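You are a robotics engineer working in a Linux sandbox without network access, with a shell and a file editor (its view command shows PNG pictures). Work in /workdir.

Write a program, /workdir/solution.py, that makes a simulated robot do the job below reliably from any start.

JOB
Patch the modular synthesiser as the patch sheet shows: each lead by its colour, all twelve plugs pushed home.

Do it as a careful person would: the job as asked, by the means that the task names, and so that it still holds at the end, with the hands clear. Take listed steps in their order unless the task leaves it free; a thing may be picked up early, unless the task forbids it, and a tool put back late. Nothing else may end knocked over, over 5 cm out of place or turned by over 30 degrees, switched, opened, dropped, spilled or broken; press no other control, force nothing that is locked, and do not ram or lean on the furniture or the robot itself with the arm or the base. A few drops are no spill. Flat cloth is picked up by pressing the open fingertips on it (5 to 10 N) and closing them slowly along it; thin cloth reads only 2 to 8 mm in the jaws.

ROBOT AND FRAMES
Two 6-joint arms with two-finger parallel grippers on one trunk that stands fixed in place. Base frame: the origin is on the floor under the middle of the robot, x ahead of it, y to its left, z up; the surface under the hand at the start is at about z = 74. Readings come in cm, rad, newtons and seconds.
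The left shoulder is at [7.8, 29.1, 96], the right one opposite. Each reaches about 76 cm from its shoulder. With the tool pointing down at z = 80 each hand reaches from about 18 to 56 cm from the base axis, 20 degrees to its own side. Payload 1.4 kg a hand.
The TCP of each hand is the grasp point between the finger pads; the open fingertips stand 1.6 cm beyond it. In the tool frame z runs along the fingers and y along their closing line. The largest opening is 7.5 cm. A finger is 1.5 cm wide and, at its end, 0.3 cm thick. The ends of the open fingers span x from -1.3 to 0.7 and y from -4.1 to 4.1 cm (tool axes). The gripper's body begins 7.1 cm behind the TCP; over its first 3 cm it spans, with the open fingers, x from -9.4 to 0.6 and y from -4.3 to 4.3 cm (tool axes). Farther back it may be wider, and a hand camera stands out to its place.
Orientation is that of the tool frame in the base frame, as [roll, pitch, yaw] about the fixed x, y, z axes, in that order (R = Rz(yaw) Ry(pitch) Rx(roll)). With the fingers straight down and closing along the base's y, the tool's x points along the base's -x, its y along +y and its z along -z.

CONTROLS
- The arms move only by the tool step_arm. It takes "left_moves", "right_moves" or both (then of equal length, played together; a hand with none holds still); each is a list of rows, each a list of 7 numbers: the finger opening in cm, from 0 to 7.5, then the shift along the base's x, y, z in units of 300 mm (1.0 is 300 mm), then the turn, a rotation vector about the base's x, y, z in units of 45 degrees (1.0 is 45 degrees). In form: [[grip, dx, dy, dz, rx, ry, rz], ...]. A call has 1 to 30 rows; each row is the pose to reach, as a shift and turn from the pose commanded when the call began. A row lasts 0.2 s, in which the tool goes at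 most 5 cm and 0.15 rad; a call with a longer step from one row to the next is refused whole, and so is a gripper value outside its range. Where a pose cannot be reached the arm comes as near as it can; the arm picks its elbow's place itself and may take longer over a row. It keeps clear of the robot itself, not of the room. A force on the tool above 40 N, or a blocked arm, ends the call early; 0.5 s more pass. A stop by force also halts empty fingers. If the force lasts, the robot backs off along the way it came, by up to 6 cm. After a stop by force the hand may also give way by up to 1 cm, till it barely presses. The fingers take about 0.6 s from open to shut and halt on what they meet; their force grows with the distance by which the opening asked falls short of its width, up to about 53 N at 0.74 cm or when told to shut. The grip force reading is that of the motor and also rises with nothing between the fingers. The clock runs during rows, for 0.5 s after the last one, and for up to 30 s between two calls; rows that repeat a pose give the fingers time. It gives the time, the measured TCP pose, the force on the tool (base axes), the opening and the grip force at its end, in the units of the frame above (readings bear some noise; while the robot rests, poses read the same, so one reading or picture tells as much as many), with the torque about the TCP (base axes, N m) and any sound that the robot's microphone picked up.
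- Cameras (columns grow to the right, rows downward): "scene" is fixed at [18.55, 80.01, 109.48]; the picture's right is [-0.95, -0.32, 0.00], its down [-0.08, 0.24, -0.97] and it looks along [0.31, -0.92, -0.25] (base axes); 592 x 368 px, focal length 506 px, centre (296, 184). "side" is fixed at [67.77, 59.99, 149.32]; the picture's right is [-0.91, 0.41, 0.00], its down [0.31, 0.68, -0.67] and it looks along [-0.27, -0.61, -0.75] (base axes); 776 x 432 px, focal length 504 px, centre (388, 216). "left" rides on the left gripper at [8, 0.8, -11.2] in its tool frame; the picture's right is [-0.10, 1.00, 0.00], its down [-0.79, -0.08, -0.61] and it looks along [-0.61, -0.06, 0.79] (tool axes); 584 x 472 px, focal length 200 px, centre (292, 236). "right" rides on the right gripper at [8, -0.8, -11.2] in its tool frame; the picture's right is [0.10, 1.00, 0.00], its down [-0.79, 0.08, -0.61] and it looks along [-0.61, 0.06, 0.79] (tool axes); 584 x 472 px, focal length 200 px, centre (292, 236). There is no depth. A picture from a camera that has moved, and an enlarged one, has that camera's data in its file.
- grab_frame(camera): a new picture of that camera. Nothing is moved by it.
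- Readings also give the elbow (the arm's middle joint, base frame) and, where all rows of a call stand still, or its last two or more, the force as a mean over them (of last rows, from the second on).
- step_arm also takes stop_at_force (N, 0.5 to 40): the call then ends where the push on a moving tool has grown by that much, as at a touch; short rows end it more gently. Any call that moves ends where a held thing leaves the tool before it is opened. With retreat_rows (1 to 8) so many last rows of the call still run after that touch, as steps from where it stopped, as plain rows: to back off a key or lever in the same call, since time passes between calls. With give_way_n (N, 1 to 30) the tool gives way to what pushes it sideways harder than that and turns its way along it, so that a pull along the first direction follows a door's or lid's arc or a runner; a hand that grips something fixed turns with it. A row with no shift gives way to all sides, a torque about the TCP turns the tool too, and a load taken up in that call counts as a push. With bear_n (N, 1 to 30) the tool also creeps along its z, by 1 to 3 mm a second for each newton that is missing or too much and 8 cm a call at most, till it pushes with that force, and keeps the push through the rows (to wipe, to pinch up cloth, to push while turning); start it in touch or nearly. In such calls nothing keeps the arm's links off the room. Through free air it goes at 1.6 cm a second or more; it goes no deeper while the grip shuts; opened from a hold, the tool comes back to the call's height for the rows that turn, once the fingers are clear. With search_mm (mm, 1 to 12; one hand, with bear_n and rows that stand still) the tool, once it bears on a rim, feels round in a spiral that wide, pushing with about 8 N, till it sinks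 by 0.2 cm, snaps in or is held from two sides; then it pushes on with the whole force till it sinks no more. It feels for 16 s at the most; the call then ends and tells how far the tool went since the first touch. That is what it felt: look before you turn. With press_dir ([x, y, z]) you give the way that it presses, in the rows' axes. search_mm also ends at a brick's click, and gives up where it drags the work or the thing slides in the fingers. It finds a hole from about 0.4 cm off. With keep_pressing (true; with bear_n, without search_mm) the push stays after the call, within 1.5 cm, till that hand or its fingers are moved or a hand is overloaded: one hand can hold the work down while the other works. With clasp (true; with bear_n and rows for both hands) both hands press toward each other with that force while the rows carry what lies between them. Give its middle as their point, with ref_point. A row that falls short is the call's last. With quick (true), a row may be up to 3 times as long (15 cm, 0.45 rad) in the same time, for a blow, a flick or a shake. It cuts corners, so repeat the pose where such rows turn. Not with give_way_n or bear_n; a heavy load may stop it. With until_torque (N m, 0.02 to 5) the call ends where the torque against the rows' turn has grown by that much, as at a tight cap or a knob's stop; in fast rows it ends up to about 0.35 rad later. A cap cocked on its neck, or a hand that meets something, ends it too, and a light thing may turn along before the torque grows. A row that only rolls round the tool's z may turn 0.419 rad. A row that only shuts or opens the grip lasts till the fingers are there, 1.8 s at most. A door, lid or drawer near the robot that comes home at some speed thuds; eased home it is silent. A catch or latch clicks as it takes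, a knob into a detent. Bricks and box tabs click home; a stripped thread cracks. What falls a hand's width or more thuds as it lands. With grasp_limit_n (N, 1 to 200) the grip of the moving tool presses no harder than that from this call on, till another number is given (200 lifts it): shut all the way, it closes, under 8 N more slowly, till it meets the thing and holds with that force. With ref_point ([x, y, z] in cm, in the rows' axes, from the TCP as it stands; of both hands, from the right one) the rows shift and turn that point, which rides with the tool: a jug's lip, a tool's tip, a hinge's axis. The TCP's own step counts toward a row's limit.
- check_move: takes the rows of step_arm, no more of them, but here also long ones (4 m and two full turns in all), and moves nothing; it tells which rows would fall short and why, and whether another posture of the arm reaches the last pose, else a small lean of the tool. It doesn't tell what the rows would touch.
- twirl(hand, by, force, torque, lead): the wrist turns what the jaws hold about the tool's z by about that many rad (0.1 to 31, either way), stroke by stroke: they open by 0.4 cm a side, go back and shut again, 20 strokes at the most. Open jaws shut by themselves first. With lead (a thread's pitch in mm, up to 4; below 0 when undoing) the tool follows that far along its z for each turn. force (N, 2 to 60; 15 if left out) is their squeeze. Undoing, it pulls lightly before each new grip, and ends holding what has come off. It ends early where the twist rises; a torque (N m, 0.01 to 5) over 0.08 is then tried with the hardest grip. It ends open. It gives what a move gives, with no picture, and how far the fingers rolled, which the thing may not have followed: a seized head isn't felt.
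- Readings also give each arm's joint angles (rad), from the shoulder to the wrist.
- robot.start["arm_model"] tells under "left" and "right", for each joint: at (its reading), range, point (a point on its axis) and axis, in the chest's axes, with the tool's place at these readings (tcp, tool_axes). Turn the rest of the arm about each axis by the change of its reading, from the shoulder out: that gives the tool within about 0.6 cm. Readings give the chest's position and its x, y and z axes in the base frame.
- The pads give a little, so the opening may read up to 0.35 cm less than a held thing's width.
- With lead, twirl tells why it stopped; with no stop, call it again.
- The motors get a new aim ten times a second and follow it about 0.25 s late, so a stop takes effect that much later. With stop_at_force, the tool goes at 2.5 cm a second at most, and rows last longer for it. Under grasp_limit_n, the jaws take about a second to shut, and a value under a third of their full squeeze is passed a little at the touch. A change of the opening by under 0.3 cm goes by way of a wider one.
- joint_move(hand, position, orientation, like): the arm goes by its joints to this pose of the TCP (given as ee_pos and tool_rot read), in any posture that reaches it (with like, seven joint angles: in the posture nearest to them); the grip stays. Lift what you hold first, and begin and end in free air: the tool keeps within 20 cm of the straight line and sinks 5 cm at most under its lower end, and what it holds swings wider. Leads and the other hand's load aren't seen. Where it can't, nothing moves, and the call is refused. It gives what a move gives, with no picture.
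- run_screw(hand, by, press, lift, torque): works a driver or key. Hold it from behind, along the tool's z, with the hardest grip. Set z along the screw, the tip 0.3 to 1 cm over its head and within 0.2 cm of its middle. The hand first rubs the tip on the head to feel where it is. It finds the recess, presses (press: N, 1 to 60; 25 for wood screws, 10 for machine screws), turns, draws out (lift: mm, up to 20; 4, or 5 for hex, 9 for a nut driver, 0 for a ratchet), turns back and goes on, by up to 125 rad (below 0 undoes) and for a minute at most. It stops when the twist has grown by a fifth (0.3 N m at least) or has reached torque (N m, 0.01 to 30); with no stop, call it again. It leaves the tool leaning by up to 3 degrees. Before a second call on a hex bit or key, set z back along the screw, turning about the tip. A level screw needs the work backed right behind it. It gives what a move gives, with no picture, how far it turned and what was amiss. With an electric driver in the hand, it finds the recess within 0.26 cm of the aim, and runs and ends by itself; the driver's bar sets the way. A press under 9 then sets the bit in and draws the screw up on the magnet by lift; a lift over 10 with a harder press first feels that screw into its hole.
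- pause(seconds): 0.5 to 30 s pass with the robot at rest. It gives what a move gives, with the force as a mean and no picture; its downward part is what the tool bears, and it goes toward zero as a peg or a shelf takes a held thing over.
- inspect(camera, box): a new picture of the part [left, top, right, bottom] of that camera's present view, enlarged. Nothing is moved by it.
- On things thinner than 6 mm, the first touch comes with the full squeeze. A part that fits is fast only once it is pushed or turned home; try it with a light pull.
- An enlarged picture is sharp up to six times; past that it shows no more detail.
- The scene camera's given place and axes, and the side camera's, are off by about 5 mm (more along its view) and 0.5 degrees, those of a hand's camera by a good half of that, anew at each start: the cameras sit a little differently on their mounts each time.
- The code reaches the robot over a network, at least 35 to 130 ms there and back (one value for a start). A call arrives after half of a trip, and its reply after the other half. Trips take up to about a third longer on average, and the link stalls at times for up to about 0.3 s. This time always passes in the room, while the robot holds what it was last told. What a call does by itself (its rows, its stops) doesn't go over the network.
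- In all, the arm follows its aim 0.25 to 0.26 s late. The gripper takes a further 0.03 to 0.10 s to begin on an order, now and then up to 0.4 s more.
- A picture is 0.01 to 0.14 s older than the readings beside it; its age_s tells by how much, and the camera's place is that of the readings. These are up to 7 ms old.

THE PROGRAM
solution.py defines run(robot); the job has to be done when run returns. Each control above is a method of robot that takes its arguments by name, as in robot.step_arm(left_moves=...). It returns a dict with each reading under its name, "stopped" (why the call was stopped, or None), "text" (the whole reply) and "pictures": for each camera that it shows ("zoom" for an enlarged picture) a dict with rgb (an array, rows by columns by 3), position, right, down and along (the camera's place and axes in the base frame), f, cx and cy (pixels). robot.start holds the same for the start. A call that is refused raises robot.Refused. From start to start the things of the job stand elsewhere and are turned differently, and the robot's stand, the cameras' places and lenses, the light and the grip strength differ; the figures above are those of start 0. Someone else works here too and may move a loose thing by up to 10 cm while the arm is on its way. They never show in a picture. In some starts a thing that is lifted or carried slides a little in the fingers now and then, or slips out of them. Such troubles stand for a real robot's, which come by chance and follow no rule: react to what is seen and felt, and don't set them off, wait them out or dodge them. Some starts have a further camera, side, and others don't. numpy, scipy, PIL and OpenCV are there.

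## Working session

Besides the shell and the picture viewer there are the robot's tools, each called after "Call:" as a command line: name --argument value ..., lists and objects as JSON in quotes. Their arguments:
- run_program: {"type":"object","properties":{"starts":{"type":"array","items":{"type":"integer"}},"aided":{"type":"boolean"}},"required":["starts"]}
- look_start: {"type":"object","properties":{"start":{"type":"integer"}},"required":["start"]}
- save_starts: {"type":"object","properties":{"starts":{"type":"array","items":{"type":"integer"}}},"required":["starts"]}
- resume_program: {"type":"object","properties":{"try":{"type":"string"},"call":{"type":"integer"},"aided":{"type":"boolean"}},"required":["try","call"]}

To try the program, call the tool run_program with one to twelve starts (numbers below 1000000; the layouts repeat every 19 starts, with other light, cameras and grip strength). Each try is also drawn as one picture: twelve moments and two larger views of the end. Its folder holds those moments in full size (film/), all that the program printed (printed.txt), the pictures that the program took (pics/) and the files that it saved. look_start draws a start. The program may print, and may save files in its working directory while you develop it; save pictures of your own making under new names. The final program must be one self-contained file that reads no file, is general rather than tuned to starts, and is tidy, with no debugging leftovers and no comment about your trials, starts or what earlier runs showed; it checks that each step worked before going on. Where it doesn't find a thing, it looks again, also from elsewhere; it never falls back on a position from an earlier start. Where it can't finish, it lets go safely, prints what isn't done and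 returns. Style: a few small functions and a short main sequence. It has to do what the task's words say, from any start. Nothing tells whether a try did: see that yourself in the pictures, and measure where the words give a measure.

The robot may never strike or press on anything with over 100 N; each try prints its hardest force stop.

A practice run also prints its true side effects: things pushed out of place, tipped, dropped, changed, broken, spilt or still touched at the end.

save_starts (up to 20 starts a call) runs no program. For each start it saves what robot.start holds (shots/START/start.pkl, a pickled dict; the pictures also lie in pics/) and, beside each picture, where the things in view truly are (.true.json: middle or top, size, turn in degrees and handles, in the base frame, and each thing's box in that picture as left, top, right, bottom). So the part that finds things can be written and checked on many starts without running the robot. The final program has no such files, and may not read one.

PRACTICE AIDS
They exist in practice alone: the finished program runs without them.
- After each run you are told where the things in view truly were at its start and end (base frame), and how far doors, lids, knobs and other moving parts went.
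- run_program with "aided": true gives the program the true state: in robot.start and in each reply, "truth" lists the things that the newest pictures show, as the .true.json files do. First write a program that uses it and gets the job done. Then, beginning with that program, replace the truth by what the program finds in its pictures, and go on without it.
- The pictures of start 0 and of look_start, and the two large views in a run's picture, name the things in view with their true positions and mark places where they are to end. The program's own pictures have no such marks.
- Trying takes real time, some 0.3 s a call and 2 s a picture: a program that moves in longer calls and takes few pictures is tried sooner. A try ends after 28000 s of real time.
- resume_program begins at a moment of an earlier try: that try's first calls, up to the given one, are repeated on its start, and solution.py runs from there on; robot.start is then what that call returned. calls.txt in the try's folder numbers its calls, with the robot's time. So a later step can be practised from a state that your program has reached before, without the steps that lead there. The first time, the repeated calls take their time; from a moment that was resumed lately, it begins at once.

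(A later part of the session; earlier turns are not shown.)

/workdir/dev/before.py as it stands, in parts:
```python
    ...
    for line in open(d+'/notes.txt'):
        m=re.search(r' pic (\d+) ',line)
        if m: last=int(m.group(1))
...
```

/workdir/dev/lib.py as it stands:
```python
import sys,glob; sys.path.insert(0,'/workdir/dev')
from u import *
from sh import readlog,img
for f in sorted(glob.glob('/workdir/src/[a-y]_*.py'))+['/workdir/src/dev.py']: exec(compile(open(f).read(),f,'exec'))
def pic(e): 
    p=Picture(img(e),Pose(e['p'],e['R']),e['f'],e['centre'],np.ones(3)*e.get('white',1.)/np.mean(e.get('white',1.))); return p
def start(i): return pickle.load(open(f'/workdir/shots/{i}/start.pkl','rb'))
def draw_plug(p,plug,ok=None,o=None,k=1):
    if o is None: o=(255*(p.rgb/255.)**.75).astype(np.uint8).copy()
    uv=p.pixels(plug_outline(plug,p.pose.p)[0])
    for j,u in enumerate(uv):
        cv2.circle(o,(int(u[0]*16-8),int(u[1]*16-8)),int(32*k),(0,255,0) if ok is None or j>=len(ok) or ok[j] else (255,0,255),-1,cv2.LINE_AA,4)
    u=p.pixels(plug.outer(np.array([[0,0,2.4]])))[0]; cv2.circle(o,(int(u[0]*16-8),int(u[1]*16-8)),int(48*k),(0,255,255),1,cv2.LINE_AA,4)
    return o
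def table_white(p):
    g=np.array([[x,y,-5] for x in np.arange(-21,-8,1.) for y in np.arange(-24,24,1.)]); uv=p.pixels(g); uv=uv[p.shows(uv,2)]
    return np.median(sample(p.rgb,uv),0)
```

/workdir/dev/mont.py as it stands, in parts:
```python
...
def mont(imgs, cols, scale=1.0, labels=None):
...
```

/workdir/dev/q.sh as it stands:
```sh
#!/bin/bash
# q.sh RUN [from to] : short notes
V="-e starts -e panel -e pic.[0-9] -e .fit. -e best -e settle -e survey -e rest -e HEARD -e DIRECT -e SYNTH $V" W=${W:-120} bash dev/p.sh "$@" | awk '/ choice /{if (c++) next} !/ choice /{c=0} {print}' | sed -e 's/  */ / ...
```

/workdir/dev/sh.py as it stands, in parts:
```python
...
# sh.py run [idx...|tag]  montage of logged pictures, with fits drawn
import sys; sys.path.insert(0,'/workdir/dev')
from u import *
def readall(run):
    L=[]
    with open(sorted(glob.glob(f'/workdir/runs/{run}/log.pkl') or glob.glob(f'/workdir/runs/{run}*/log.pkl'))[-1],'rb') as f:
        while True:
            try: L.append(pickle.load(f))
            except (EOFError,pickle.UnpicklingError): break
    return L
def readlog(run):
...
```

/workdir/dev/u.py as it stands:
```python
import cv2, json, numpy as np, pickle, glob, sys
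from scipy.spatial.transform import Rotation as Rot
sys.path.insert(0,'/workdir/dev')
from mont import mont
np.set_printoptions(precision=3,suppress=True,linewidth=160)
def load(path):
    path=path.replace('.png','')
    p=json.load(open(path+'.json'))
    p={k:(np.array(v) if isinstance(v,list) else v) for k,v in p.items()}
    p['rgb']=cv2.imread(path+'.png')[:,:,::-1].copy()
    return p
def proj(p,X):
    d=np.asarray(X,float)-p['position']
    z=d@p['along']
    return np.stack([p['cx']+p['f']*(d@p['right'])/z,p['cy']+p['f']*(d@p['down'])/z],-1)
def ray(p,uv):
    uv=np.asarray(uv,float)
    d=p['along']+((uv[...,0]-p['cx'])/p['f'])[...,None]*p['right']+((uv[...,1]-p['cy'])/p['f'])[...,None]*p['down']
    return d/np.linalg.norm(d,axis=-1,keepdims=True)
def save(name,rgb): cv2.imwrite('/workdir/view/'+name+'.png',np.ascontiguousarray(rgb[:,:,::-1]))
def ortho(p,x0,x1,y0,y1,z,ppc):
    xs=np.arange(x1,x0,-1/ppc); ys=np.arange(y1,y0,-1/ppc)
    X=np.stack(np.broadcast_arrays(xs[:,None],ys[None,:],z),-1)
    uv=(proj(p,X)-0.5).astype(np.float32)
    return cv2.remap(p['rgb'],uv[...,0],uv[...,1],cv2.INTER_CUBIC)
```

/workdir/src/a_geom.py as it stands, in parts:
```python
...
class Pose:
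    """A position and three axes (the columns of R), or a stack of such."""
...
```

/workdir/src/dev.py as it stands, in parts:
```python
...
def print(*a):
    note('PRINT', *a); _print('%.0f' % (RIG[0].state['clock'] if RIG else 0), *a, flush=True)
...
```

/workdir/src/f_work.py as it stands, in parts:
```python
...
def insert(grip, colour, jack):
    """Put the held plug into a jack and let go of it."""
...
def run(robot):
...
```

View /workdir/runs/015_start66/film.png

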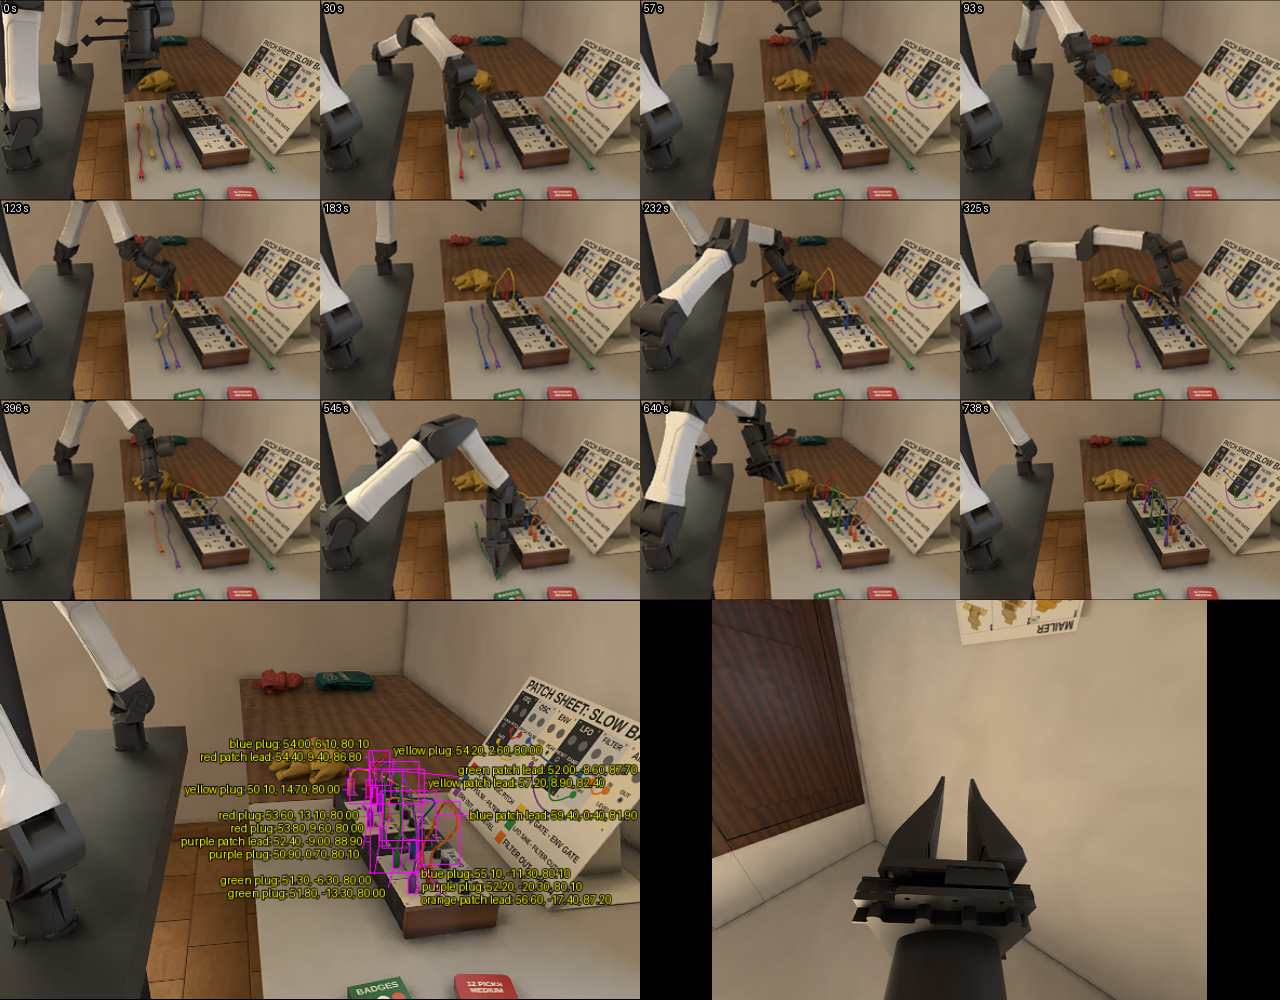

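```bash
cd /workdir; cp solution.py old/sol015.py; cat dev/p.sh; V="-e short -e way -e guess" bash dev/q.sh 015_start57 215 600 | cut -c1-130
```

```text
#!/bin/bash
# p.sh RUN [from to] : filtered print
awk -v a=${2:-0} -v b=${3:-9999} '{t=$1+0; if ($1 ~ /^[0-9.]+$/) last=t; if (last>=a && last<=b) print}' runs/$1*/notes.txt | grep -v -e ' guess ' -e ' way cost' -e '  lag' $V | cut -c1-${W:-160}
 216.9 width 1.07
 223.9 in hand blue [-0.05 -8.98 5.29] [0.03 -0.01 -1.] | err [0.39 -1.5 -0.01] tilt 2/1
 225.7 from side blue [-0.2 -8.8 3.35] [-0.05 -0.01 -1.] | err [0.33 -1.52 0.05] tilt 3/2
 225.7 held phi 62 [-0.28 0.01 0.02]
 225.7 lean 0 gap 1.50 (1.50)
 234.5 CYCLE 0 [-0.2 0.18 0.61] [-0.34 0.13 0.31]
 236.8 STOP  6 (right hand): blocked
 236.8 pushed [0.1 -0.06 -0.02] [0.9, -0.2, 0.5] 1
 241.0 SEATED FILTER IN blue [0. -8.75 1.] [-0. -0. -1.] | err [0.33 -1.47 0.] tilt 0/1
 241.0 ===== blue 1
 248.4 found blue [-13.7 14.91 -4.43] [-0.7 0.71 -0.] | err [0.39 -1.35 -0.13] tilt 90/86
 248.4 choice 3.1 r phi-40 tilt0 skew31 e0.55 aside-0.03 gap1.14 fault0.00 m3.7 None [-13.7 14.91 -4.43]
 254.1 UNLOCATED
 254.1 close blue [-13.71 15. -4.41] [-0.7 0.72 -0.05] | err [0.38 -1.26 -0.11] tilt 87/86
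 261.5 width 1.06
 263.0 place [0. 15.75 0.6] [0. 1. 0.] -47.3
 263.0 PRINT blue: there is no place to lay the blue plug
 263.0 place [0. 15.75 0.6] [0. 1. 0.] -47.3
 266.4 ===== blue 1
 270.9 found blue [-14.4 16.05 -5.23] [-0.67 0.74 -0.02] | err [0.48 -0.82 -0.83] tilt 89/90
 270.9 choice -1.6 r phi-41 tilt0 skew39 e0.10 aside0.05 gap1.19 fault0.31 m-1.7 None [-14.4 16.05 -5.23]
 277.2 close blue [-14.31 15.83 -4.42] [-0.67 0.74 -0.01] | err [0.58 -1.04 -0.02] tilt 90/90
 281.3 width 1.06
 283.6 place [0. 15.75 0.6] [0. 1. 0.] -47.5
 283.6 PRINT blue: there is no place to lay the blue plug
 283.6 place [0. 15.75 0.6] [0. 1. 0.] -47.5
 293.2 ===== blue 1
 300.0 found blue [-15.22 15.73 -4.5] [-0.61 0.79 -0.] | err [0.56 -1.45 -0.1] tilt 90/90
 300.0 choice 2.8 r phi68 tilt18 skew0 e0.25 aside0.07 gap0.70 fault0.01 m2.4 OSC PULSE [-15.22 15.73 -4.5]
 305.3 UNLOCATED
 305.3 close blue [-15.25 15.97 -4.48] [-0.62 0.79 -0.] | err [0.53 -1.21 -0.08] tilt 90/90
 314.2 width 0.0
 317.7 PRINT blue: the jaws didn't close on the plug alone
 317.7 ===== blue 1
 321.5 found blue [-15.15 15.8 -4.45] [-0.63 0.78 -0.] | err [0.53 -1.49 -0.05] tilt 90/90
 321.5 choice 4.9 l phi111 tilt0 skew1 e0.54 aside0.03 gap2.05 fault0.00 m4.4 None [-15.15 15.8 -4.45]
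 334.2 UNLOCATED
 334.2 close blue [-15.32 15.69 -4.46] [-0.62 0.78 -0.] | err [0.36 -1.59 -0.06] tilt 90/90
 339.5 width 1.09
 341.0 place [-18.77 7. -4.4] [-0.77 0.64 0.] -1.6
 346.7 ===== blue 1
 351.1 found blue [-19.41 7.29 -4.38] [-0.99 0.12 -0.] | err [0.46 -1.54 0.02] tilt 90/90
 351.1 choice 5.6 l phi68 tilt0 skew0 e0.61 aside0.01 gap0.75 fault0.00 m4.4 OSC PULSE [-19.41 7.29 -4.38]
 354.9 close blue [-19.42 7.34 -4.47] [-0.99 0.12 -0.] | err [0.45 -1.48 -0.07] tilt 90/90
 359.4 width 1.07
 365.6 in hand blue [0.04 8.59 6.1] [0.01 0.01 -1.] | err [0.6 -1.54 0.] tilt 1/1
 367.2 from side blue [-0.23 8.71 3.39] [-0.05 -0. -1.] | err [0.42 -1.52 -0.01] tilt 3/2
 367.2 held phi 69 [-0.23 0.08 -0.32]
 367.2 lean 0 gap 1.27 (1.27)
 376.3 CYCLE 0 [-0.03 0.02 0.74] [-0.3 -0.23 0.19]
 378.6 STOP  6 (left hand): blocked
 378.6 pushed [0.07 0.01 0.04] [-3.5, 1.1, 5.4] 1
 383.1 SEATED OSC PULSE blue [0. 8.75 1.] [-0. -0. -1.] | err [0.45 -1.58 -0.1] tilt 0/1
 383.1 ===== orange 0
 391.9 found orange [10.87 7.6 -4.37] [-0.01 1. 0.]
 391.9 choice -0.3 NECK l phi122 tilt10 skew-2 e0.40 aside-0.24 gap0.05 fault0.00 m0.3 None [10.87 7.6 -4.37]
 399.8 UNLOCATED
 399.8 close orange [13.81 6.92 -1.63] [-0.02 1. -0.]
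 399.8 choice 4.0 l phi135 tilt17 skew0 e0.75 aside0.01 gap1.90 fault0.00 m4.6 None [13.81 6.92 -1.63]
 403.3 close orange [11.61 7.24 -3.58] [-0.02 1. -0.02]
 403.3 choice 2.7 l phi118 tilt16 skew-8 e0.66 aside-0.11 gap0.24 fault0.00 m3.3 None [11.61 7.24 -3.58]
 406.8 UNLOCATED
 406.8 close orange [11.29 6.8 -4.09] [-0.01 1. 0.]
 416.6 width 0.03
 419.9 PRINT orange: the jaws didn't close on the plug alone
 419.9 ===== orange 0
 431.3 found orange [11.52 -18.96 -4.38] [0.04 -1. 0.]
 431.3 choice -5.2 r phi-115 tilt36 skew-29 e0.32 aside0.23 gap-0.28 fault0.31 m-3.9 None [11.52 -18.96 -4.38]
 444.4 PRINT orange: the orange plug isn't where it was seen
 451.3 ===== orange 0
 469.2 found orange [9.87 7.35 -4.37] [-0.14 0.99 0.]
 469.2 PRINT orange: the orange plug can't be gripped where it lies
 469.2 ===== orange 0
 492.7 found orange [9.9 7.33 -4.39] [-0.13 0.99 -0.]
 492.7 PRINT orange: the orange plug can't be gripped where it lies
 492.7 ===== green 0
 497.4 found green [16.12 -14.51 -4.48] [-0.01 -1. -0.] | err [0.41 -1.67 -0.08] tilt 90/90
 497.4 choice 0.1 NECK l phi-37 tilt34 skew0 e0.21 aside0.17 gap0.41 fault0.00 m0.7 None [16.12 -14.51 -4.48]
 505.1 UNLOCATED
 505.1 close green [16.13 -15.11 -4.47] [-0.02 -1. 0.02] | err [0.41 -2.27 -0.07] tilt 89/90
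 512.7 width 0.02
 516.0 PRINT green: the jaws didn't close on the plug alone
 516.0 ===== green 0
 524.7 found green [16.46 14.02 -4.44] [0.01 1. -0.] | err [0.46 -1.54 -0.04] tilt 90/90
 524.7 found green [16.16 -14.37 -4.44] [-0.01 -1. -0.] | err [0.44 -1.53 -0.04] tilt 90/90
 524.7 choice 1.6 NECK l phi113 tilt23 skew-1 e0.36 aside-0.01 gap1.55 fault0.00 m2.5 None [16.46 14.02 -4.44]
 530.1 close green [16.47 13.69 -4.7] [0.02 1. 0.03] | err [0.47 -1.87 -0.3] tilt 88/90
 538.9 width 0.04
 541.4 PRINT green: the jaws didn't close on the plug alone
 548.0 ===== green 0
 553.2 found green [17.59 -13.87 -6.03] [0.34 -0.87 -0.35] | err [1.68 -1.13 -1.63] tilt 69/90
 553.2 PRINT green: the green plug can't be gripped where it lies
 553.2 ===== green 0
 560.0 found green [17. 13.92 -4.42] [0.06 1. 0.] | err [0.4 -1.73 -0.02] tilt 90/90
 560.0 choice 0.1 l phi138 tilt0 skew39 e0.56 aside0.03 gap1.35 fault0.00 m3.5 None [17. 13.92 -4.42]
 572.4 UNLOCATED
 572.4 close green [17.39 13.53 -4.45] [0.05 1. -0.] | err [0.78 -2.12 -0.05] tilt 90/90
 580.8 width 1.07
 583.1 place [-14. 9. -4.4] [0. 1. 0.] 3.5
```

```bash
cd /workdir && cat > dev/takes.py <<'E'
#!/usr/bin/env python3
# takes.py RUNPREFIX : one line per take (all=1 for easy ones as well)
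import sys,glob,re
def sq(s): return re.sub(r'\[ ','[',re.sub(r' \]',']',re.sub(' +',' ',s))).strip()
for d in sorted(glob.glob(f'/workdir/runs/{sys.argv[1]}*')):
    L=open(d+'/notes.txt').read().split('\n'); ch=None; loc='';pic=None
    for i,l in enumerate(L):
        t=l[:7].strip(); b=l[7:]
        if b.startswith('  choice') and not L[i-1][7:].startswith('  choice'): ch=sq(b)[7:]; loc=''; st=[]
        if b.startswith('AGAIN'): ch=sq(b); loc=''; st=[]
        if b.startswith('UNLOC'): loc+='U'
        if b.startswith('panel'): loc+='p'
        if b.startswith('close'): cl=sq(b).split('] ')[0][6:]+']'
        if b.startswith('settle') and ch: st.append(sq(b)[9:].split('] ')[0]+']')
        if b.startswith('STOP') and ch: st.append('STOP')
        if ch and (b.startswith('width') or b.startswith('PRINT')):
            m=re.search(r'pic (\d+)',L[i+1] if b.startswith('width') else L[i+1])
            rear=float(re.search(r'\[(\S+)',ch).group(1))>2 if '[' in ch else 0
            ok=b.startswith('width') and abs(float(b.split()[1])-(.45 if 'NECK' in ch else 1.1))<.27
            if rear or not ok or len(sys.argv)>2: print(d[-2:],t,'#'+(m.group(1) if m else ''),re.sub(r'^\S+ | None|fault0.00 | m-?\d\.\d','',ch),loc,' '.join(st[-2:]),'=>',sq(b)[-28:])
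            ch=None
E
python3 dev/takes.py 015
```

```text
57 314.2 #69 r phi68 tilt18 skew0 e0.25 aside0.07 gap0.70 fault0.01 OSC PULSE [-15.22 15.73 -4.5] pU [-0.54 -0.39 -1.39] [-0.61 -0.51 -1.34] => width 0.0
57 416.6 #96 l phi118 tilt16 skew-8 e0.66 aside-0.11 gap0.24 m3.3 [11.61 7.24 -3.58] pU [-0.59 -0.18 -1.3] [-0.62 -0.12 -1.27] => width 0.03
57 444.4 #103 r phi-115 tilt36 skew-29 e0.32 aside0.23 gap-0.28 fault0.31 [11.52 -18.96 -4.38] p  => plug isn't where it was seen
57 512.7 #126 NECK l phi-37 tilt34 skew0 e0.21 aside0.17 gap0.41 m0.7 [16.12 -14.51 -4.48] U [-0.16 0.01 -0.6] [-0.43 0.19 -0.17] => width 0.02
57 538.9 #134 NECK l phi113 tilt23 skew-1 e0.36 aside-0.01 gap1.55 m2.5 [16.46 14.02 -4.44] p [-0.07 0.22 -0.43] [-0.32 -0.17 -0.47] => width 0.04
57 580.8 #147 l phi138 tilt0 skew39 e0.56 aside0.03 gap1.35 m3.5 [17. 13.92 -4.42] U [-0.48 -0.27 -0.76] [-0.12 -0.02 0.18] => width 1.07
58 331.6 #69 l phi139 tilt20 skew0 e0.33 aside-0.11 gap0.89 fault0.01 [14.65 7.04 -4.4] U [-0.57 -0.03 -1.61] [-0.26 0.03 0.05] => width 1.03
58 462.7 #99 l phi138 tilt0 skew33 e0.55 aside0.05 gap1.32 m3.5 [18.14 17.38 -4.45] p  => n't be gripped where it lies
58 489.6 #107 l phi139 tilt8 skew18 e0.44 aside0.03 gap0.77 m3.3 [18.1 17.42 -4.41] pU [-0.1 -0.07 -0.08] [-0. -0.1 -0.09] => width 1.02
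58 585.8 #127 r phi65 tilt0 skew0 e0.74 aside-0.00 gap0.70 m6.1 FILTER CUTOFF [-14.33 -17.08 -4.25] p [-0.03 -0.02 -1.45] [-0.11 -0.16 -1.44] => width 0.0
59 272.2 #71 l phi-85 tilt5 skew0 e0.73 aside0.00 gap0.74 m4.8 [10.85 16. -3.87] p [-0.13 -0.14 -0.42] [0.18 -0.05 -0.07] => width 1.08
59 414.4 #103 l phi-66 tilt0 skew0 e0.58 aside-0.01 gap2.01 m4.6 [13.68 19.51 -4.42] p  => plug isn't where it was seen
59 435.1 #111 l phi134 tilt0 skew2 e0.55 aside-0.03 gap0.84 m4.5 [15.8 -9.01 -4.44] pU [0.13 -0.21 0.08] [-0.13 0.02 -0.13] => width 1.06
60 295.7 #67 r phi120 tilt-7 skew1 e0.51 aside-0.01 gap0.21 m3.1 [11.53 -12.63 -4.39] p [1.96 -3.52 -4.35] STOP => t arm was stopped on its way
60 312.4 #72 NECK r phi113 tilt-8 skew0 e0.57 aside-0.00 gap0.45 fault0.02 [11.5 -12.63 -4.36] p [16.17 -3.12 -16.8] [17.15 -3.34 -17.77] => width 0.0
60 357.5 #86 l phi125 tilt13 skew4 e0.39 aside-0.02 gap0.40 m2.5 [12.76 13.71 -4.42] p [-0.32 -0.03 0.01] [-0.37 -0.04 0.02] => width 1.04
60 502.8 #117 r phi-40 tilt-14 skew13 e0.15 aside-0.12 gap0.70 m2.0 [16.15 8.55 -4.62] pU [-0.52 -0.2 -1.13] [-0.12 -0.08 -0.17] => width 1.05
62 296.4 #71 l phi135 tilt0 skew28 e0.54 aside0.04 gap0.79 m3.7 [14.54 17.74 -4.44] U [-0.04 0. -0.17] [0.16 -0.04 0.08] => width 1.05
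62 414.7 #102 r phi115 tilt-27 skew-1 e0.22 aside-0.05 gap1.34 m2.5 [17.96 -17.04 -4.4] pU  => plug isn't where it was seen
62 437.4 #107 NECK r phi131 tilt-28 skew0 e0.21 aside-0.01 gap1.10 m1.7 [18.08 -17.09 -4.51] pU [-0.12 0.03 -0.28] [-0.16 -0.05 -0.13] => width 0.38
66 300.8 #65 l phi142 tilt0 skew21 e0.57 aside0.03 gap0.11 fault0.01 [13.65 13.68 -4.42] U [-0.21 0.13 0.08] [-0.23 -0.04 -0.54] => width 0.89
66 328.7 #72 NECK l phi109 tilt22 skew-1 e0.62 aside-0.00 gap0.76 m3.5 [13.6 13.88 -4.28] pU [2.31 3.93 -1.99] STOP => t arm was stopped on its way
66 376.0 #80 NECK l phi117 tilt23 skew-7 e0.42 aside0.02 gap0.62 m2.2 [13.62 13.88 -4.4] pU [-0.07 0.19 -0.5] [-0.28 -0.15 -0.11] => width 0.44
66 508.0 #111 r phi125 tilt-8 skew-38 e0.42 aside-0.02 gap0.84 m2.8 [13.6 -24.97 -4.4] pU [0.14 0. -0.38] [0.13 0. -0.34] => width 1.08
66 585.8 #133 r phi62 tilt2 skew0 e0.75 aside0.00 gap2.17 m6.1 LFO SINE [-10.64 6.02 -4.14] pU  => plug isn't where it was seen
67 286.4 #69 r phi133 tilt1 skew-33 e0.52 aside0.06 gap0.19 m2.3 [13.63 -13.03 -4.45] p [-0.2 -0.2 -0.08] [-0.05 0.05 -0.06] => width 1.1
67 403.6 #99 r phi133 tilt-23 skew-22 e0.14 aside0.03 gap0.68 fault0.10 [19.54 -5.2 -4.51] U STOP => t arm was stopped on its way
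67 450.0 #113 r phi142 tilt-33 skew-3 e0.11 aside-0.15 gap0.24 fault0.12 [17.25 -5.93 -4.52] U [-0.22 -0. -0.49] [-0.27 -0.07 -0.59] => width 0.02
67 486.2 #123 NECK l phi-78 tilt-39 skew-12 e0.28 aside0.02 gap1.13 m1.4 [19.22 22.22 -4.42] U [-0.37 0.05 -0.58] [-0.39 -0.01 -0.63] => width 0.16
67 666.6 #170 r phi138 tilt-30 skew-13 e0.10 aside-0.25 gap0.12 fault0.08 [18.49 -5.63 -4.43] U [0.89 0.16 0.36] STOP => width 0.0
67 702.2 #178 NECK l phi-74 tilt-45 skew-13 e0.10 aside-0.01 gap0.72 fault0.03 [21.05 22.56 -4.46] U [-0.45 -0.02 -0.66] [-0.35 0.11 -0.6] => width 0.14
67 752.1 #189 l phi124 tilt21 skew40 e0.10 aside0.25 gap0.73 fault0.09 [19.83 22.85 -4.39] U [-0.27 -0.04 -0.37] [-0.34 -0.02 -0.5] => width 0.01
71 263.0 #61 r phi68 tilt18 skew0 e0.75 aside0.00 gap1.48 m4.1 OSC PULSE [-13.97 15.63 -4.17] pU [-0.08 -0.18 -1.25] [-0.06 -0.17 -1.16] => width 0.0
71 328.3 #79 r phi125 tilt-15 skew1 e0.33 aside-0.00 gap0.42 m2.6 [12.86 -7.09 -4.46] p [-0.36 0.15 -0.27] [-0.08 0.06 -0.19] => width 1.03
71 455.6 #110 r phi140 tilt0 skew-33 e0.47 aside0.02 gap0.70 m3.3 [17.77 -8.75 -4.49] U [5.64 -6.36 -3.8] STOP => t arm was stopped on its way
71 480.2 #118 NECK r phi132 tilt-20 skew-8 e0.34 aside-0.02 gap1.10 m2.2 [17.74 -8.76 -4.45] pU [-0.31 -0.09 -0.91] [-0.23 -0.07 -0.31] => width 0.39
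71 521.2 #131 r phi138 tilt-1 skew-28 e0.56 aside0.03 gap1.10 fault0.01 [19.43 -28.07 -4.42] U [-0.31 0.18 -0.37] [-0.23 0.02 -0.31] => width 1.05
```

```bash
cd /workdir && cat > dev/mv.py <<'E'
#!/usr/bin/env python3
# mv.py RUN t0 t1 : moves
import sys; sys.path.insert(0,'/workdir/dev')
from sh import *
np.set_printoptions(precision=2,suppress=True,linewidth=200,formatter={'float':lambda x:'%.2f'%x})
for e in readall(sys.argv[1]):
    if e['kind']=='move' and float(sys.argv[2])<=e['clock']<=float(sys.argv[3]):
        print('%.1f'%e['clock'],e['hand'][0],e['n'],'q',e['q'],'lag',np.round(1e3*(e['aim']-e['q'])).astype(int),'F',np.round(e['F']).astype(int),e['text'][:90].replace('\n',' '))
E
python3 dev/mv.py 015_start57 305 313.5; echo; python3 dev/mv.py 015_start58 577 585; echo; python3 dev/mv.py 015_start71 255 262.5; echo; python3 dev/mv.py 015_start57 408 416; echo; python3 dev/mv.py 015_start60 286 296;  echo; python3 dev/mv.py 015_start60 303 312
```

```text
305.3 r 1 q [0.83 1.20 0.84 0.79 0.33 1.83] lag [  4  22 -23  13  -6   6] F [-1 -2  1] 
307.4 r 3 q [0.84 1.36 0.61 0.85 0.33 1.83] lag [  7  11  16 -10   6   0] F [0 0 1] 
308.2 r 1 q [0.84 1.35 0.62 0.85 0.33 1.83] lag [ 7 12 13 -8  6  0] F [-1 -2  0] 
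309.2 r 2 q [0.84 1.35 0.66 0.82 0.34 1.82] lag [  8  -8 -11   9   4  -5] F [0 1 0] 
310.0 r 1 q [0.84 1.34 0.66 0.82 0.33 1.83] lag [  8  -7 -12  10   4  -5] F [ 1  1 -1] 
311.2 r 3 q [0.84 1.41 0.53 0.85 0.33 1.83] lag [ 8 29  7  3 -6  7] F [ 1 -1  1] 
312.4 r 3 q [0.84 1.42 0.51 0.86 0.34 1.83] lag [ 10  16  44  -2 -12   9] F [ 0 -2  4] 
313.2 r 1 q [0.84 1.42 0.51 0.86 0.34 1.83] lag [ 10  16  43   0 -14   9] F [-1 -2  5] 

577.9 r 19 q [0.22 0.81 1.39 1.07 0.01 0.05] lag [ -5  33 -30   3   3  -4] F [-2  0  0] 
578.7 r 1 q [0.22 0.81 1.39 1.07 0.01 0.05] lag [ -5  32 -27   0   3  -4] F [-2  0  0] 
580.9 r 4 q [0.21 1.06 1.13 1.24 0.01 0.07] lag [-4 20 -4 -1  8  8] F [-2  0  1] 
582.1 r 3 q [0.21 1.06 1.13 1.23 0.02 0.07] lag [ -3  49  10 -32   2  10] F [-1 -2 10] 
582.9 r 1 q [0.21 1.06 1.13 1.23 0.02 0.07] lag [ -3  49  10 -32   2  10] F [-1  0  9] 
584.0 r 2 q [0.22 1.07 1.11 1.25 0.02 0.07] lag [  1  37   6 -48  -8   8] F [-5 -1 10] 
584.8 r 1 q [0.22 1.07 1.11 1.25 0.02 0.07] lag [  1  37   6 -48  -8   8] F [-4 -1 10] 

256.1 r 9 q [0.80 0.87 1.35 0.57 0.14 1.44] lag [ -1 -21  11 -14   8  15] F [1 1 0] 
258.2 r 4 q [0.70 1.08 1.14 0.61 0.46 1.33] lag [ -4  21 -12  10   7  -8] F [-1 -2  1] 
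259.4 r 3 q [0.70 1.12 1.09 0.63 0.46 1.33] lag [ -4  32   6 -41   5  -6] F [-6 -3  6] 
260.1 r 1 q [0.70 1.12 1.09 0.63 0.46 1.33] lag [ -4  32   6 -41   5  -6] F [-6 -3  6] 
261.3 r 3 q [0.70 1.12 1.09 0.62 0.46 1.33] lag [ -4  32  25 -39 -10  -6] F [-4  0 10] 
262.1 r 1 q [0.70 1.12 1.09 0.62 0.46 1.33] lag [ -4  32  25 -39 -10  -6] F [-3 -2 10] 

408.9 l 4 q [-0.19 1.24 0.71 0.80 -0.43 1.52] lag [ -8  22 -15   9   6  -1] F [-3  1 -1] 
409.7 l 1 q [-0.19 1.24 0.71 0.80 -0.43 1.52] lag [ -7  22 -15   9   6  -1] F [-3  2  1] 
410.7 l 2 q [-0.19 1.25 0.69 0.82 -0.44 1.53] lag [-7 12 10  7 -8  0] F [3 0 2] 
411.5 l 1 q [-0.19 1.25 0.70 0.81 -0.44 1.53] lag [-7 12  8  9 -8  0] F [1 1 2] 
412.7 l 3 q [-0.19 1.26 0.70 0.78 -0.43 1.52] lag [ -9  47 -28   6   4 -10] F [-3  2  3] 
413.5 l 1 q [-0.19 1.26 0.69 0.79 -0.43 1.52] lag [ -9  42 -19   0   3  -9] F [-3  2  4] 
414.5 l 2 q [-0.19 1.27 0.67 0.81 -0.43 1.52] lag [ -9  30   6   1 -10  -8] F [2 2 6] 
415.3 l 1 q [-0.19 1.27 0.67 0.81 -0.43 1.52] lag [ -9  30   6   1 -10  -8] F [2 2 5] 

286.7 r 1 q [0.16 1.17 0.69 1.12 0.63 -1.46] lag [ -60   39  -84   -7 -103  -32] F [-1  6  1] 
289.2 r 6 q [0.15 1.22 0.64 1.11 0.62 -1.45] lag [ -48   66   -4 -107 -124  -34] F [-10   8   8] 
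289.9 r 1 q [0.15 1.22 0.64 1.11 0.62 -1.45] lag [ -48   66   -4 -107 -124  -34] F [-10   8  10] 
291.3 r 4 q [0.15 1.24 0.60 1.12 0.62 -1.45] lag [ -44   44   35 -122 -122  -34] F [-14  10  16] 
292.1 r 1 q [0.15 1.24 0.60 1.12 0.62 -1.45] lag [ -44   44   35 -122 -122  -34] F [-13  10  16] 
293.7 r 5 q [0.14 1.29 0.53 1.16 0.64 -1.45] lag [ -30   31  122 -189 -140  -32] F [-14   8  27] 
294.4 r 1 q [0.14 1.28 0.54 1.15 0.64 -1.45] lag [ -30   35  113 -183 -141  -34] F [-13  10  27] 
295.7 r 5 q [0.14 1.31 0.52 1.14 0.74 -1.44] lag [0 0 0 0 0 0] F [0 2 4] clock: 295.7 left_ee_pos: [27.96, 45.56, 132.25] left_tool_rot: [3.082, 1.362, -2.594] lef

303.6 r 1 q [0.26 1.07 0.50 1.53 0.46 -0.90] lag [ -66  101  183 -522  -93 -483] F [-2  0  0] 
305.4 r 14 q [0.26 1.03 0.60 1.53 0.47 -0.83] lag [ -65  246   38 -581 -110 -548] F [3 0 0] 
306.2 r 1 q [0.26 1.03 0.60 1.53 0.47 -0.83] lag [ -65  246   38 -581 -110 -548] F [3 0 0] 
307.2 r 16 q [0.26 0.97 0.68 1.53 0.48 -0.79] lag [ -67  305  -31 -580 -121 -593] F [2 0 0] 
307.9 r 1 q [0.26 0.97 0.68 1.53 0.48 -0.79] lag [ -68  304  -27 -583 -121 -592] F [1 1 0] 
308.9 r 19 q [0.27 0.92 0.74 1.53 0.49 -0.75] lag [ -72  390 -104 -605 -134 -631] F [4 0 1] 
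309.7 r 1 q [0.27 0.93 0.73 1.53 0.50 -0.75] lag [ -71  388 -102 -608 -135 -629] F [3 0 0] 
310.7 r 20 q [0.27 0.88 0.78 1.53 0.50 -0.70] lag [ -76  429 -143 -611 -142 -677] F [2 0 0] 
311.5 r 1 q [0.27 0.88 0.78 1.53 0.50 -0.70] lag [ -76  429 -142 -611 -142 -677] F [ 2 -1  2] 
```

```bash
cd /workdir && python3 dev/mv.py 015_start60 276 286.5; echo; python3 dev/mv.py 015_start60 295 303.5; python3 dev/mv.py 015_start60 312 330;  python3 - <<'E'
import sys; sys.path.insert(0,'/workdir/dev')
from sh import *
seen=set()
for r in ('57','58','59','60','62','66','67','71'):
  for e in readall('015_start'+r):
    if e['kind']=='move' and e['text']:
        pass
import subprocess
print(subprocess.run("grep -h STOP runs/015_*/notes.txt | cut -c8-160 | sed 's/[0-9.]\\+/N/g' | sort | uniq -c",shell=True,capture_output=True,text=True).stdout)
E
grep -n "" runs/015_start60/calls.txt | sed -n 215,222p | cut -c1-250
```

```text
276.2 r 12 q [0.66 0.97 0.74 1.39 -0.35 -0.68] lag [  2  19 -24   6  -6  -4] F [-2 -2  0] 
279.2 r 12 q [0.79 1.10 0.63 1.25 -0.69 -1.63] lag [  6 -24 -10 -12  -1   0] F [ 1  0 -1] 
280.0 r 1 q [0.79 1.09 0.64 1.25 -0.69 -1.63] lag [  6 -21 -16  -9  -1   1] F [ 1 -1 -1] 
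285.9 r 14 q [0.16 1.18 0.67 1.13 0.63 -1.47] lag [ -61   33  -72  -17 -103  -29] F [-1  6  1] 

295.7 r 5 q [0.14 1.31 0.52 1.14 0.74 -1.44] lag [0 0 0 0 0 0] F [0 2 4] clock: 295.7 left_ee_pos: [27.96, 45.56, 132.25] left_tool_rot: [3.082, 1.362, -2.594] lef
298.9 r 19 q [0.26 1.08 0.52 1.53 0.45 -0.85] lag [ 288 -362  572 -185 -380 1371] F [5 0 0] 
299.7 r 1 q [0.26 1.07 0.52 1.53 0.45 -0.85] lag [ 288 -361  570 -183 -380 1371] F [ 3 -1  1] 
302.8 r 10 q [0.26 1.07 0.50 1.53 0.46 -0.90] lag [ -67  101  183 -522  -93 -483] F [-2 -1 -1] 
312.4 r 1 q [0.27 0.88 0.78 1.53 0.51 -0.70] lag [ -31  164  -65 -222  -60 -243] F [3 0 0] 
313.5 r 1 q [0.28 0.88 0.79 1.53 0.51 -0.70] lag [ -33  166  -67 -220  -60 -244] F [1 1 0] 
314.3 r 6 q [0.27 0.85 0.81 1.53 0.52 -0.68] lag [-11  45 -89 -32 -21 -38] F [3 0 2] 
315.1 r 1 q [0.28 0.85 0.81 1.53 0.52 -0.68] lag [-11  45 -88 -34 -21 -37] F [2 1 0] 
319.2 r 17 q [-0.68 -0.41 1.12 1.09 0.09 0.01] lag [  73  -11   96  -95 -100    0] F [-1  0  2] 
320.0 r 1 q [-0.68 -0.41 1.12 1.09 0.09 0.01] lag [ 71 -11  96 -95 -98   0] F [0 0 1] 
326.1 l 20 q [-0.44 0.88 0.91 1.42 -0.49 -0.78] lag [-11   0 -22  21  12 -14] F [-3  0  0] 
326.8 l 1 q [-0.44 0.88 0.91 1.42 -0.49 -0.78] lag [-11   0 -22  21  12 -14] F [-3  2  0] 
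      1 STOP stopped in row N (left hand): the arm was blocked (hand on something outside); the commanded pose is now the measured one
     47 STOP stopped in row N (left hand): the arm was blocked; the commanded pose is now the measured one
      1 STOP stopped in row N (left hand): the held thing left the tool; the commanded pose is now the measured one
     50 STOP stopped in row N (right hand): the arm was blocked; the commanded pose is now the measured one
      4 STOP stopped in row N (right hand): the force on the tool passed its limit at N N (the readings are from after the stop); the commanded pose is now the 
      1 STOP stopped in row N (right hand): the held thing left the tool; the commanded pose is now the measured one

215:215 289.9 s step_arm
216:216 291.3 s step_arm
217:217 292.1 s step_arm
218:218 293.7 s step_arm
219:219 294.4 s step_arm
220:220 295.7 s step_arm
221:221 295.8 s inspect
222:222 298.9 s step_arm
```

```bash
cd /workdir && cat > dev/multi.py <<'E'
#!/usr/bin/env python3
# multi.py RUNPREFIX start:idx ... montage over runs
import sys; sys.path.insert(0,'/workdir/dev')
exec(open('/workdir/dev/lib.py').read())
C={}; ims=[]; names=[]
for a in sys.argv[2:]:
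    s,ii=a.split(':')
    L=C.setdefault(s,None) or readlog(f'{sys.argv[1]}_start{s}'); C[s]=L
    for i in map(int,ii.split(',')):
        p=pic(L[i]); o=(255*(p.rgb/255.)**.7).astype(np.uint8).copy()
        for f in L[i]['fits'][-1:]: draw_plug(p,Pose(*f['plug']),f['ok'],o,1.2)
        o=cv2.resize(o,None,fx=584/o.shape[1],fy=584/o.shape[1],interpolation=cv2.INTER_AREA)
        ims.append(o); names.append(f"{s}:{i} {L[i]['tag']} {L[i]['clock']:.0f}s")
n=len(ims); cols=min(n,2 if n==4 else 3 if n<=6 else 4 if n<=12 else 5 if n<=20 else 6)
save('a',mont(ims,cols,min(1,1700/584/cols),names))
E
python3 dev/multi.py 015 57:67,68,69 58:125,126,127 71:59,60,61 60:65,66,67
```

```text
(no output)
```

View /workdir/view/a.png

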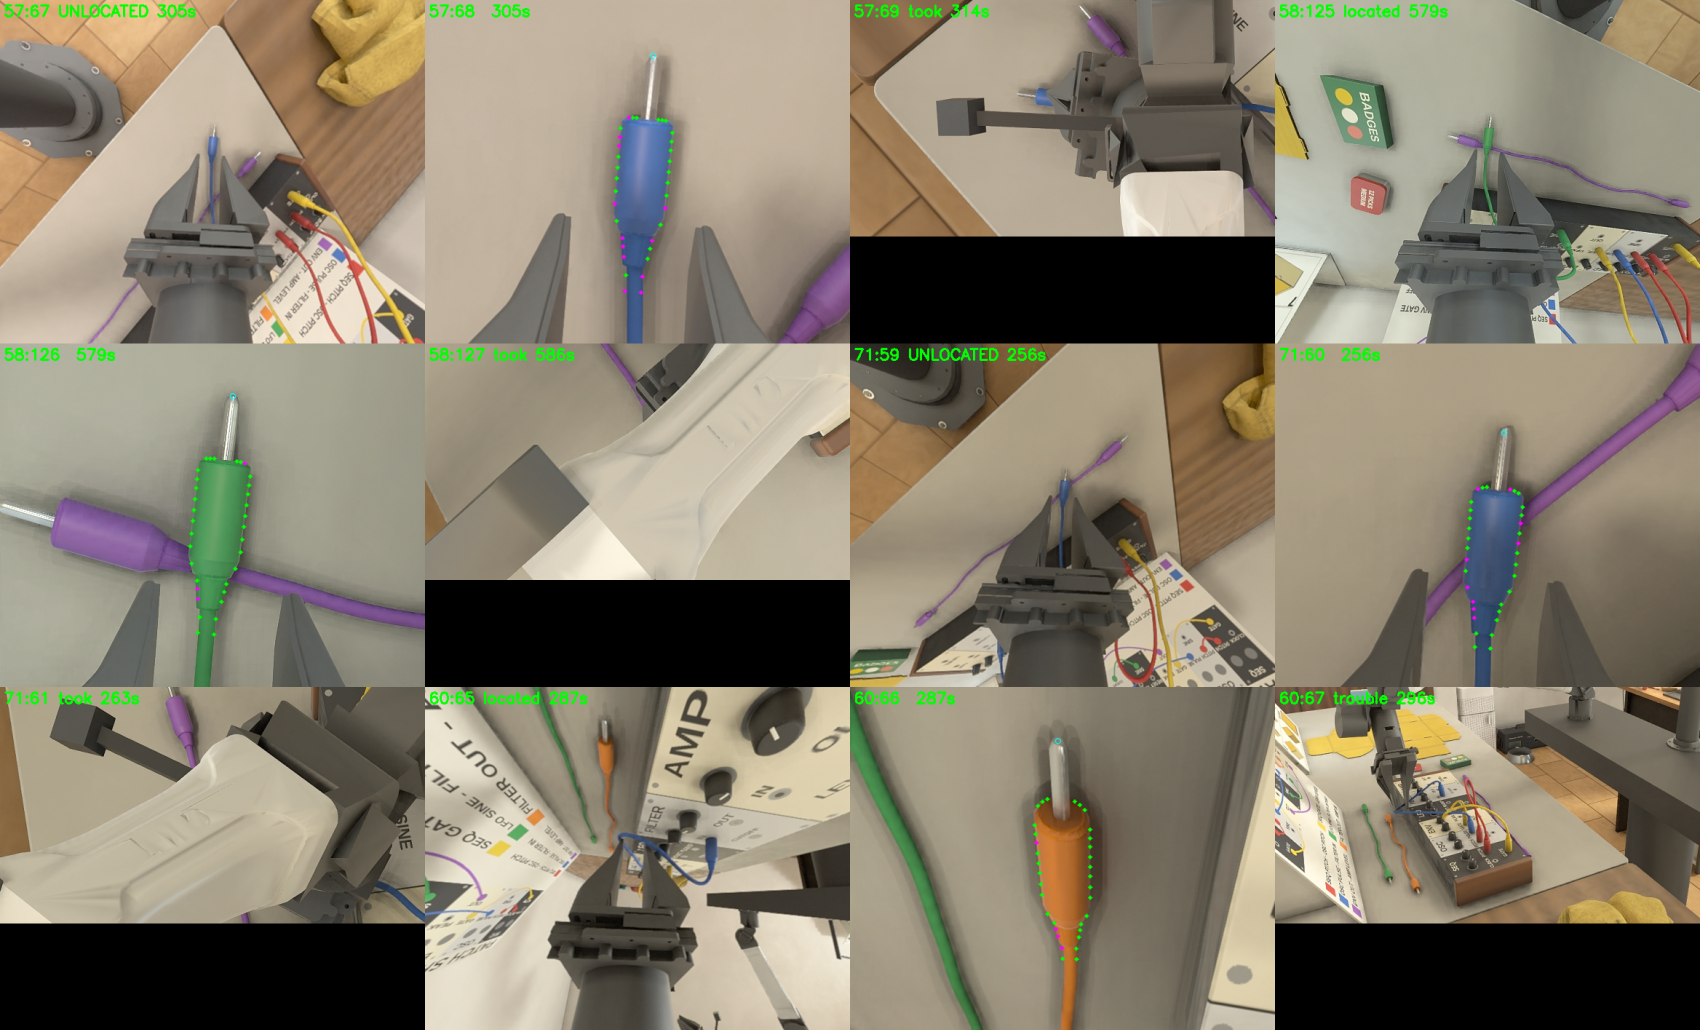

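```bash
cd /workdir && V="-e starts -e .fit. -e guess -e best" W=150 bash dev/p.sh 015_start57 300 314.3 | sed -e 's/  */ /g' -e 's/slack.*//'; echo; V="-e starts -e .fit. -e guess -e best" W=150 bash dev/p.sh 015_start71 250 263.1 | sed -e 's/  */ /g' -e 's/slack.*//'
```

```text
 300.0 short [ -1. -16.2 45.09 -20.85 -3.41 0.13] 
 300.0 pic 65 right real 459
 300.0 panel 222 504 183 236 doubt 1.4 [-0.27 0.22 0. ] [-0.06 -0.04 0.25]
 300.0 pic 66 right real 460
 300.0 found blue [-15.22 15.73 -4.5 ] [-0.61 0.79 -0. ] | err [ 0.56 -1.45 -0.1 ] tilt 90/90
 300.0 choice 2.8 r phi68 tilt18 skew0 e0.25 aside0.07 gap0.70 fault0.01 m2.4 OSC PULSE [-15.22 15.73 -4.5 ]
 300.0 choice 2.5 r phi-42 tilt0 skew34 e0.50 aside-0.10 gap1.50 fault0.00 m3.2 None [-15.22 15.73 -4.5 ]
 300.0 choice 2.5 NECK r phi85 tilt20 skew2 e0.34 aside-0.02 gap1.65 fault0.00 m2.4 None [-15.22 15.73 -4.5 ]
 304.5 rest [ -1.87 7.62 -32.99 19.44 0.26 -0.34]
 305.3 short [ -1.87 7.47 -33.09 19.7 0.26 -0.34] 
 305.3 pic 67 right real 465
 305.3 panel 59 352 33 155 doubt 2.0 [ 0.96 -0.38 -0.08] [ 0.14 -0.34 -0.54]
 305.3 UNLOCATED
 305.3 pic 68 right real 466
 305.3 close blue [-15.25 15.97 -4.48] [-0.62 0.79 -0. ] | err [ 0.53 -1.21 -0.08] tilt 90/90
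 307.4 rest [ 1.49 -3.65 24.95 -16.09 -0.52 -6.52]
 308.2 short [ 1.48 -2.36 21.93 -14.35 -0.51 -6.54] 
 308.2 settle 0 [-0.23 -0.12 -0.48] [-0.23 -0.01 0.4 ]
 309.2 rest [ 1.6 6.59 -19.29 14.33 -2.1 1.26]
 310.0 short [ 1.46 7.41 -20.55 14.82 -2.05 1.13] 
 310.0 settle 1 [0. 0.09 0.11] [-0.14 0.01 -0.02]
 311.2 short [ 2.07 14.96 14.67 -1.29 -0.21 1.26] 
 311.2 settle 0 [-0.54 -0.39 -1.39] [-1.18 1.12 0.05]
 312.4 rest [ 3.26 1.4 36.81 -6.16 -5.64 3.28]
 313.2 short [ 3.47 1.84 35.04 -4.39 -7.57 2.77] 
 313.2 settle 1 [-0.61 -0.51 -1.34] [-1.62 1.04 -0.11]
 314.2 width 0.0
 314.2 pic 69 side took real 476

 252.0 rest [ -3.54 25.6 -49.83 40.37 -16.79 2.94]
 252.8 short [ -3.54 25.58 -50.19 40.75 -16.79 2.94] 
 252.8 pic 57 right real 404
 252.8 panel 79 504 103 236 doubt 1.6 [-0.76 2. -0.38] [ 0.74 -0.15 0.71]
 252.8 UNLOCATED
 252.8 pic 58 right real 406
 252.8 close blue [-13.97 15.63 -4.17] [-0.69 0.67 -0.27] | err [0.18 0.19 0.03] tilt 75/75
 252.8 choice 5.3 r phi68 tilt18 skew0 e0.75 aside0.00 gap1.48 fault0.00 m4.1 OSC PULSE [-13.97 15.63 -4.17]
 252.8 choice 4.0 l phi68 tilt21 skew0 e0.75 aside0.00 gap1.56 fault0.00 m4.0 OSC PULSE [-13.97 15.63 -4.17]
 256.1 short [ 3.02 -7.82 0. -6.24 0.24 9.15] 
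 256.1 pic 59 right real 409
 256.1 panel 110 504 61 236 doubt 1.7 [-0.25 -0.21 0.81] [-0.26 -0.51 -0.27]
 256.1 UNLOCATED
 256.1 pic 60 right real 411
 256.1 close blue [-13.49 15.51 -4.11] [-0.79 0.62 -0. ] | err [0.66 0.08 0.09] tilt 90/75
 258.2 short [-0.67 7.05 -0.4 0.85 -0.79 -1.71] 
 258.2 settle 0 [-0.07 -0.13 -0.36] [-0.31 0.24 0.04]
 259.4 rest [ -0.73 17.48 16.85 -32.29 -2.79 0.25]
 260.1 short [ -0.73 17.48 16.85 -32.29 -2.79 0.25] 
 260.1 settle 0 [-0.08 -0.18 -1.25] [-0.19 -0.02 -0.09]
 261.3 rest [ -0.83 16.73 14.47 -29.12 -2.76 0.14]
 262.1 short [ -0.83 16.73 14.47 -29.12 -2.76 0.14] 
 262.1 settle 1 [-0.06 -0.17 -1.16] [-0.19 -0.02 -0.09]
 263.0 width 0.0
 263.0 pic 61 side took real 424
```

```bash
cd /workdir && V="-e starts -e .fit. -e guess -e best -e short -e rest" W=130 bash dev/p.sh 015_start60 295 335 | sed -e 's/  */ /g'; python3 dev/multi.py 015 60:67,68,70,73 66:65,66,72 71:110 
```

```text
 295.7 STOP stopped in row 4 (right hand): the force on the tool passed its limit at 46 N (the readings are from after the stop); 
 295.7 PRINT orange: the right arm was stopped on its way
 295.7 pic 67 side trouble real 519
 295.7 ===== orange 0
 295.7 survey right [-15.79 1.22 24.43] ['9.2', '9.4'] [-19.21 -0.65 24.81]
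 299.7 pic 68 right real 527
 299.7 panel 234 449 156 189 doubt 1.2 [-0.24 -0.46 -0.31] [-0.08 -0.38 -0.1 ]
 299.7 pic 69 right real 528
 299.7 found orange [ 11.5 -12.63 -4.36] [-0.05 -1. -0. ]
 299.7 choice 2.2 NECK r phi113 tilt-8 skew0 e0.57 aside-0.00 gap0.45 fault0.02 m3.1 None [ 11.5 -12.63 -4.36]
 299.7 choice 1.1 r phi135 tilt14 skew-40 e0.51 aside0.14 gap0.05 fault0.00 m1.6 None [ 11.5 -12.63 -4.36]
 303.6 pic 70 right real 532
 303.6 panel 243 446 153 187 doubt 0.7 [-0.11 -0.31 0.16] [-0.1 0.19 0.07]
 303.6 pic 71 right real 533
 303.6 close orange [ 11.51 -12.63 -4.4 ] [-0.05 -1. 0. ]
 306.2 settle 0 [ 13.45 -2.93 -13.18] [ -2.09 -29.82 24.58]
 307.9 settle 1 [ 14.72 -3.02 -14.39] [ -2.25 -31.6 26.69]
 309.7 settle 0 [ 16.17 -3.12 -16.8 ] [ -2.42 -33.5 28.37]
 311.5 settle 1 [ 17.15 -3.34 -17.77] [ -2.5 -34.87 30.55]
 312.4 width 0.0
 312.4 pic 72 side took real 542
 315.1 PRINT orange: the jaws didn't close on the plug alone
 315.1 pic 73 side trouble real 545
 320.0 pic 74 scene real 549
 320.0 panel 384 504 184 236 doubt 6.6 [0.52 0.06 0.01] [ 0.08 -0.31 -0.47]
 320.0 ===== orange 0
 320.0 survey left [-14.59 10.32 24.43] ['9.7', '9.4'] [-15.29 10.39 26.53]
 326.8 pic 75 left real 555
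 326.8 panel 225 504 143 236 doubt 1.1 [-0.05 -0.27 0.23] [-0.06 0.08 0.08]
 326.8 survey left [ 3.05 -2.35 29.65] ['9.6', '10.7'] [ 4.04 6.63 29.43]
 334.4 pic 76 left real 561
 334.4 panel 232 504 160 236 doubt 1.3 [1. 0.48 0.05] [-0.31 0.22 -0.92]
 334.4 pic 77 left real 562
 334.4 found orange [11.74 14.83 -5.74] [0.05 1. 0.02]
 334.4 pic 78 left real 563
 334.4 found orange [ 10.2 -11.03 -6.42] [-0.02 -0.99 -0.13]
 334.4 PRINT orange: the orange plug can't be gripped where it lies
 334.4 pic 79 side trouble real 567
 334.4 ===== orange 0
 334.4 survey left [-12.94 2.62 25.48] ['9.9', '9.3'] [-13.54 2.82 26.33]
```

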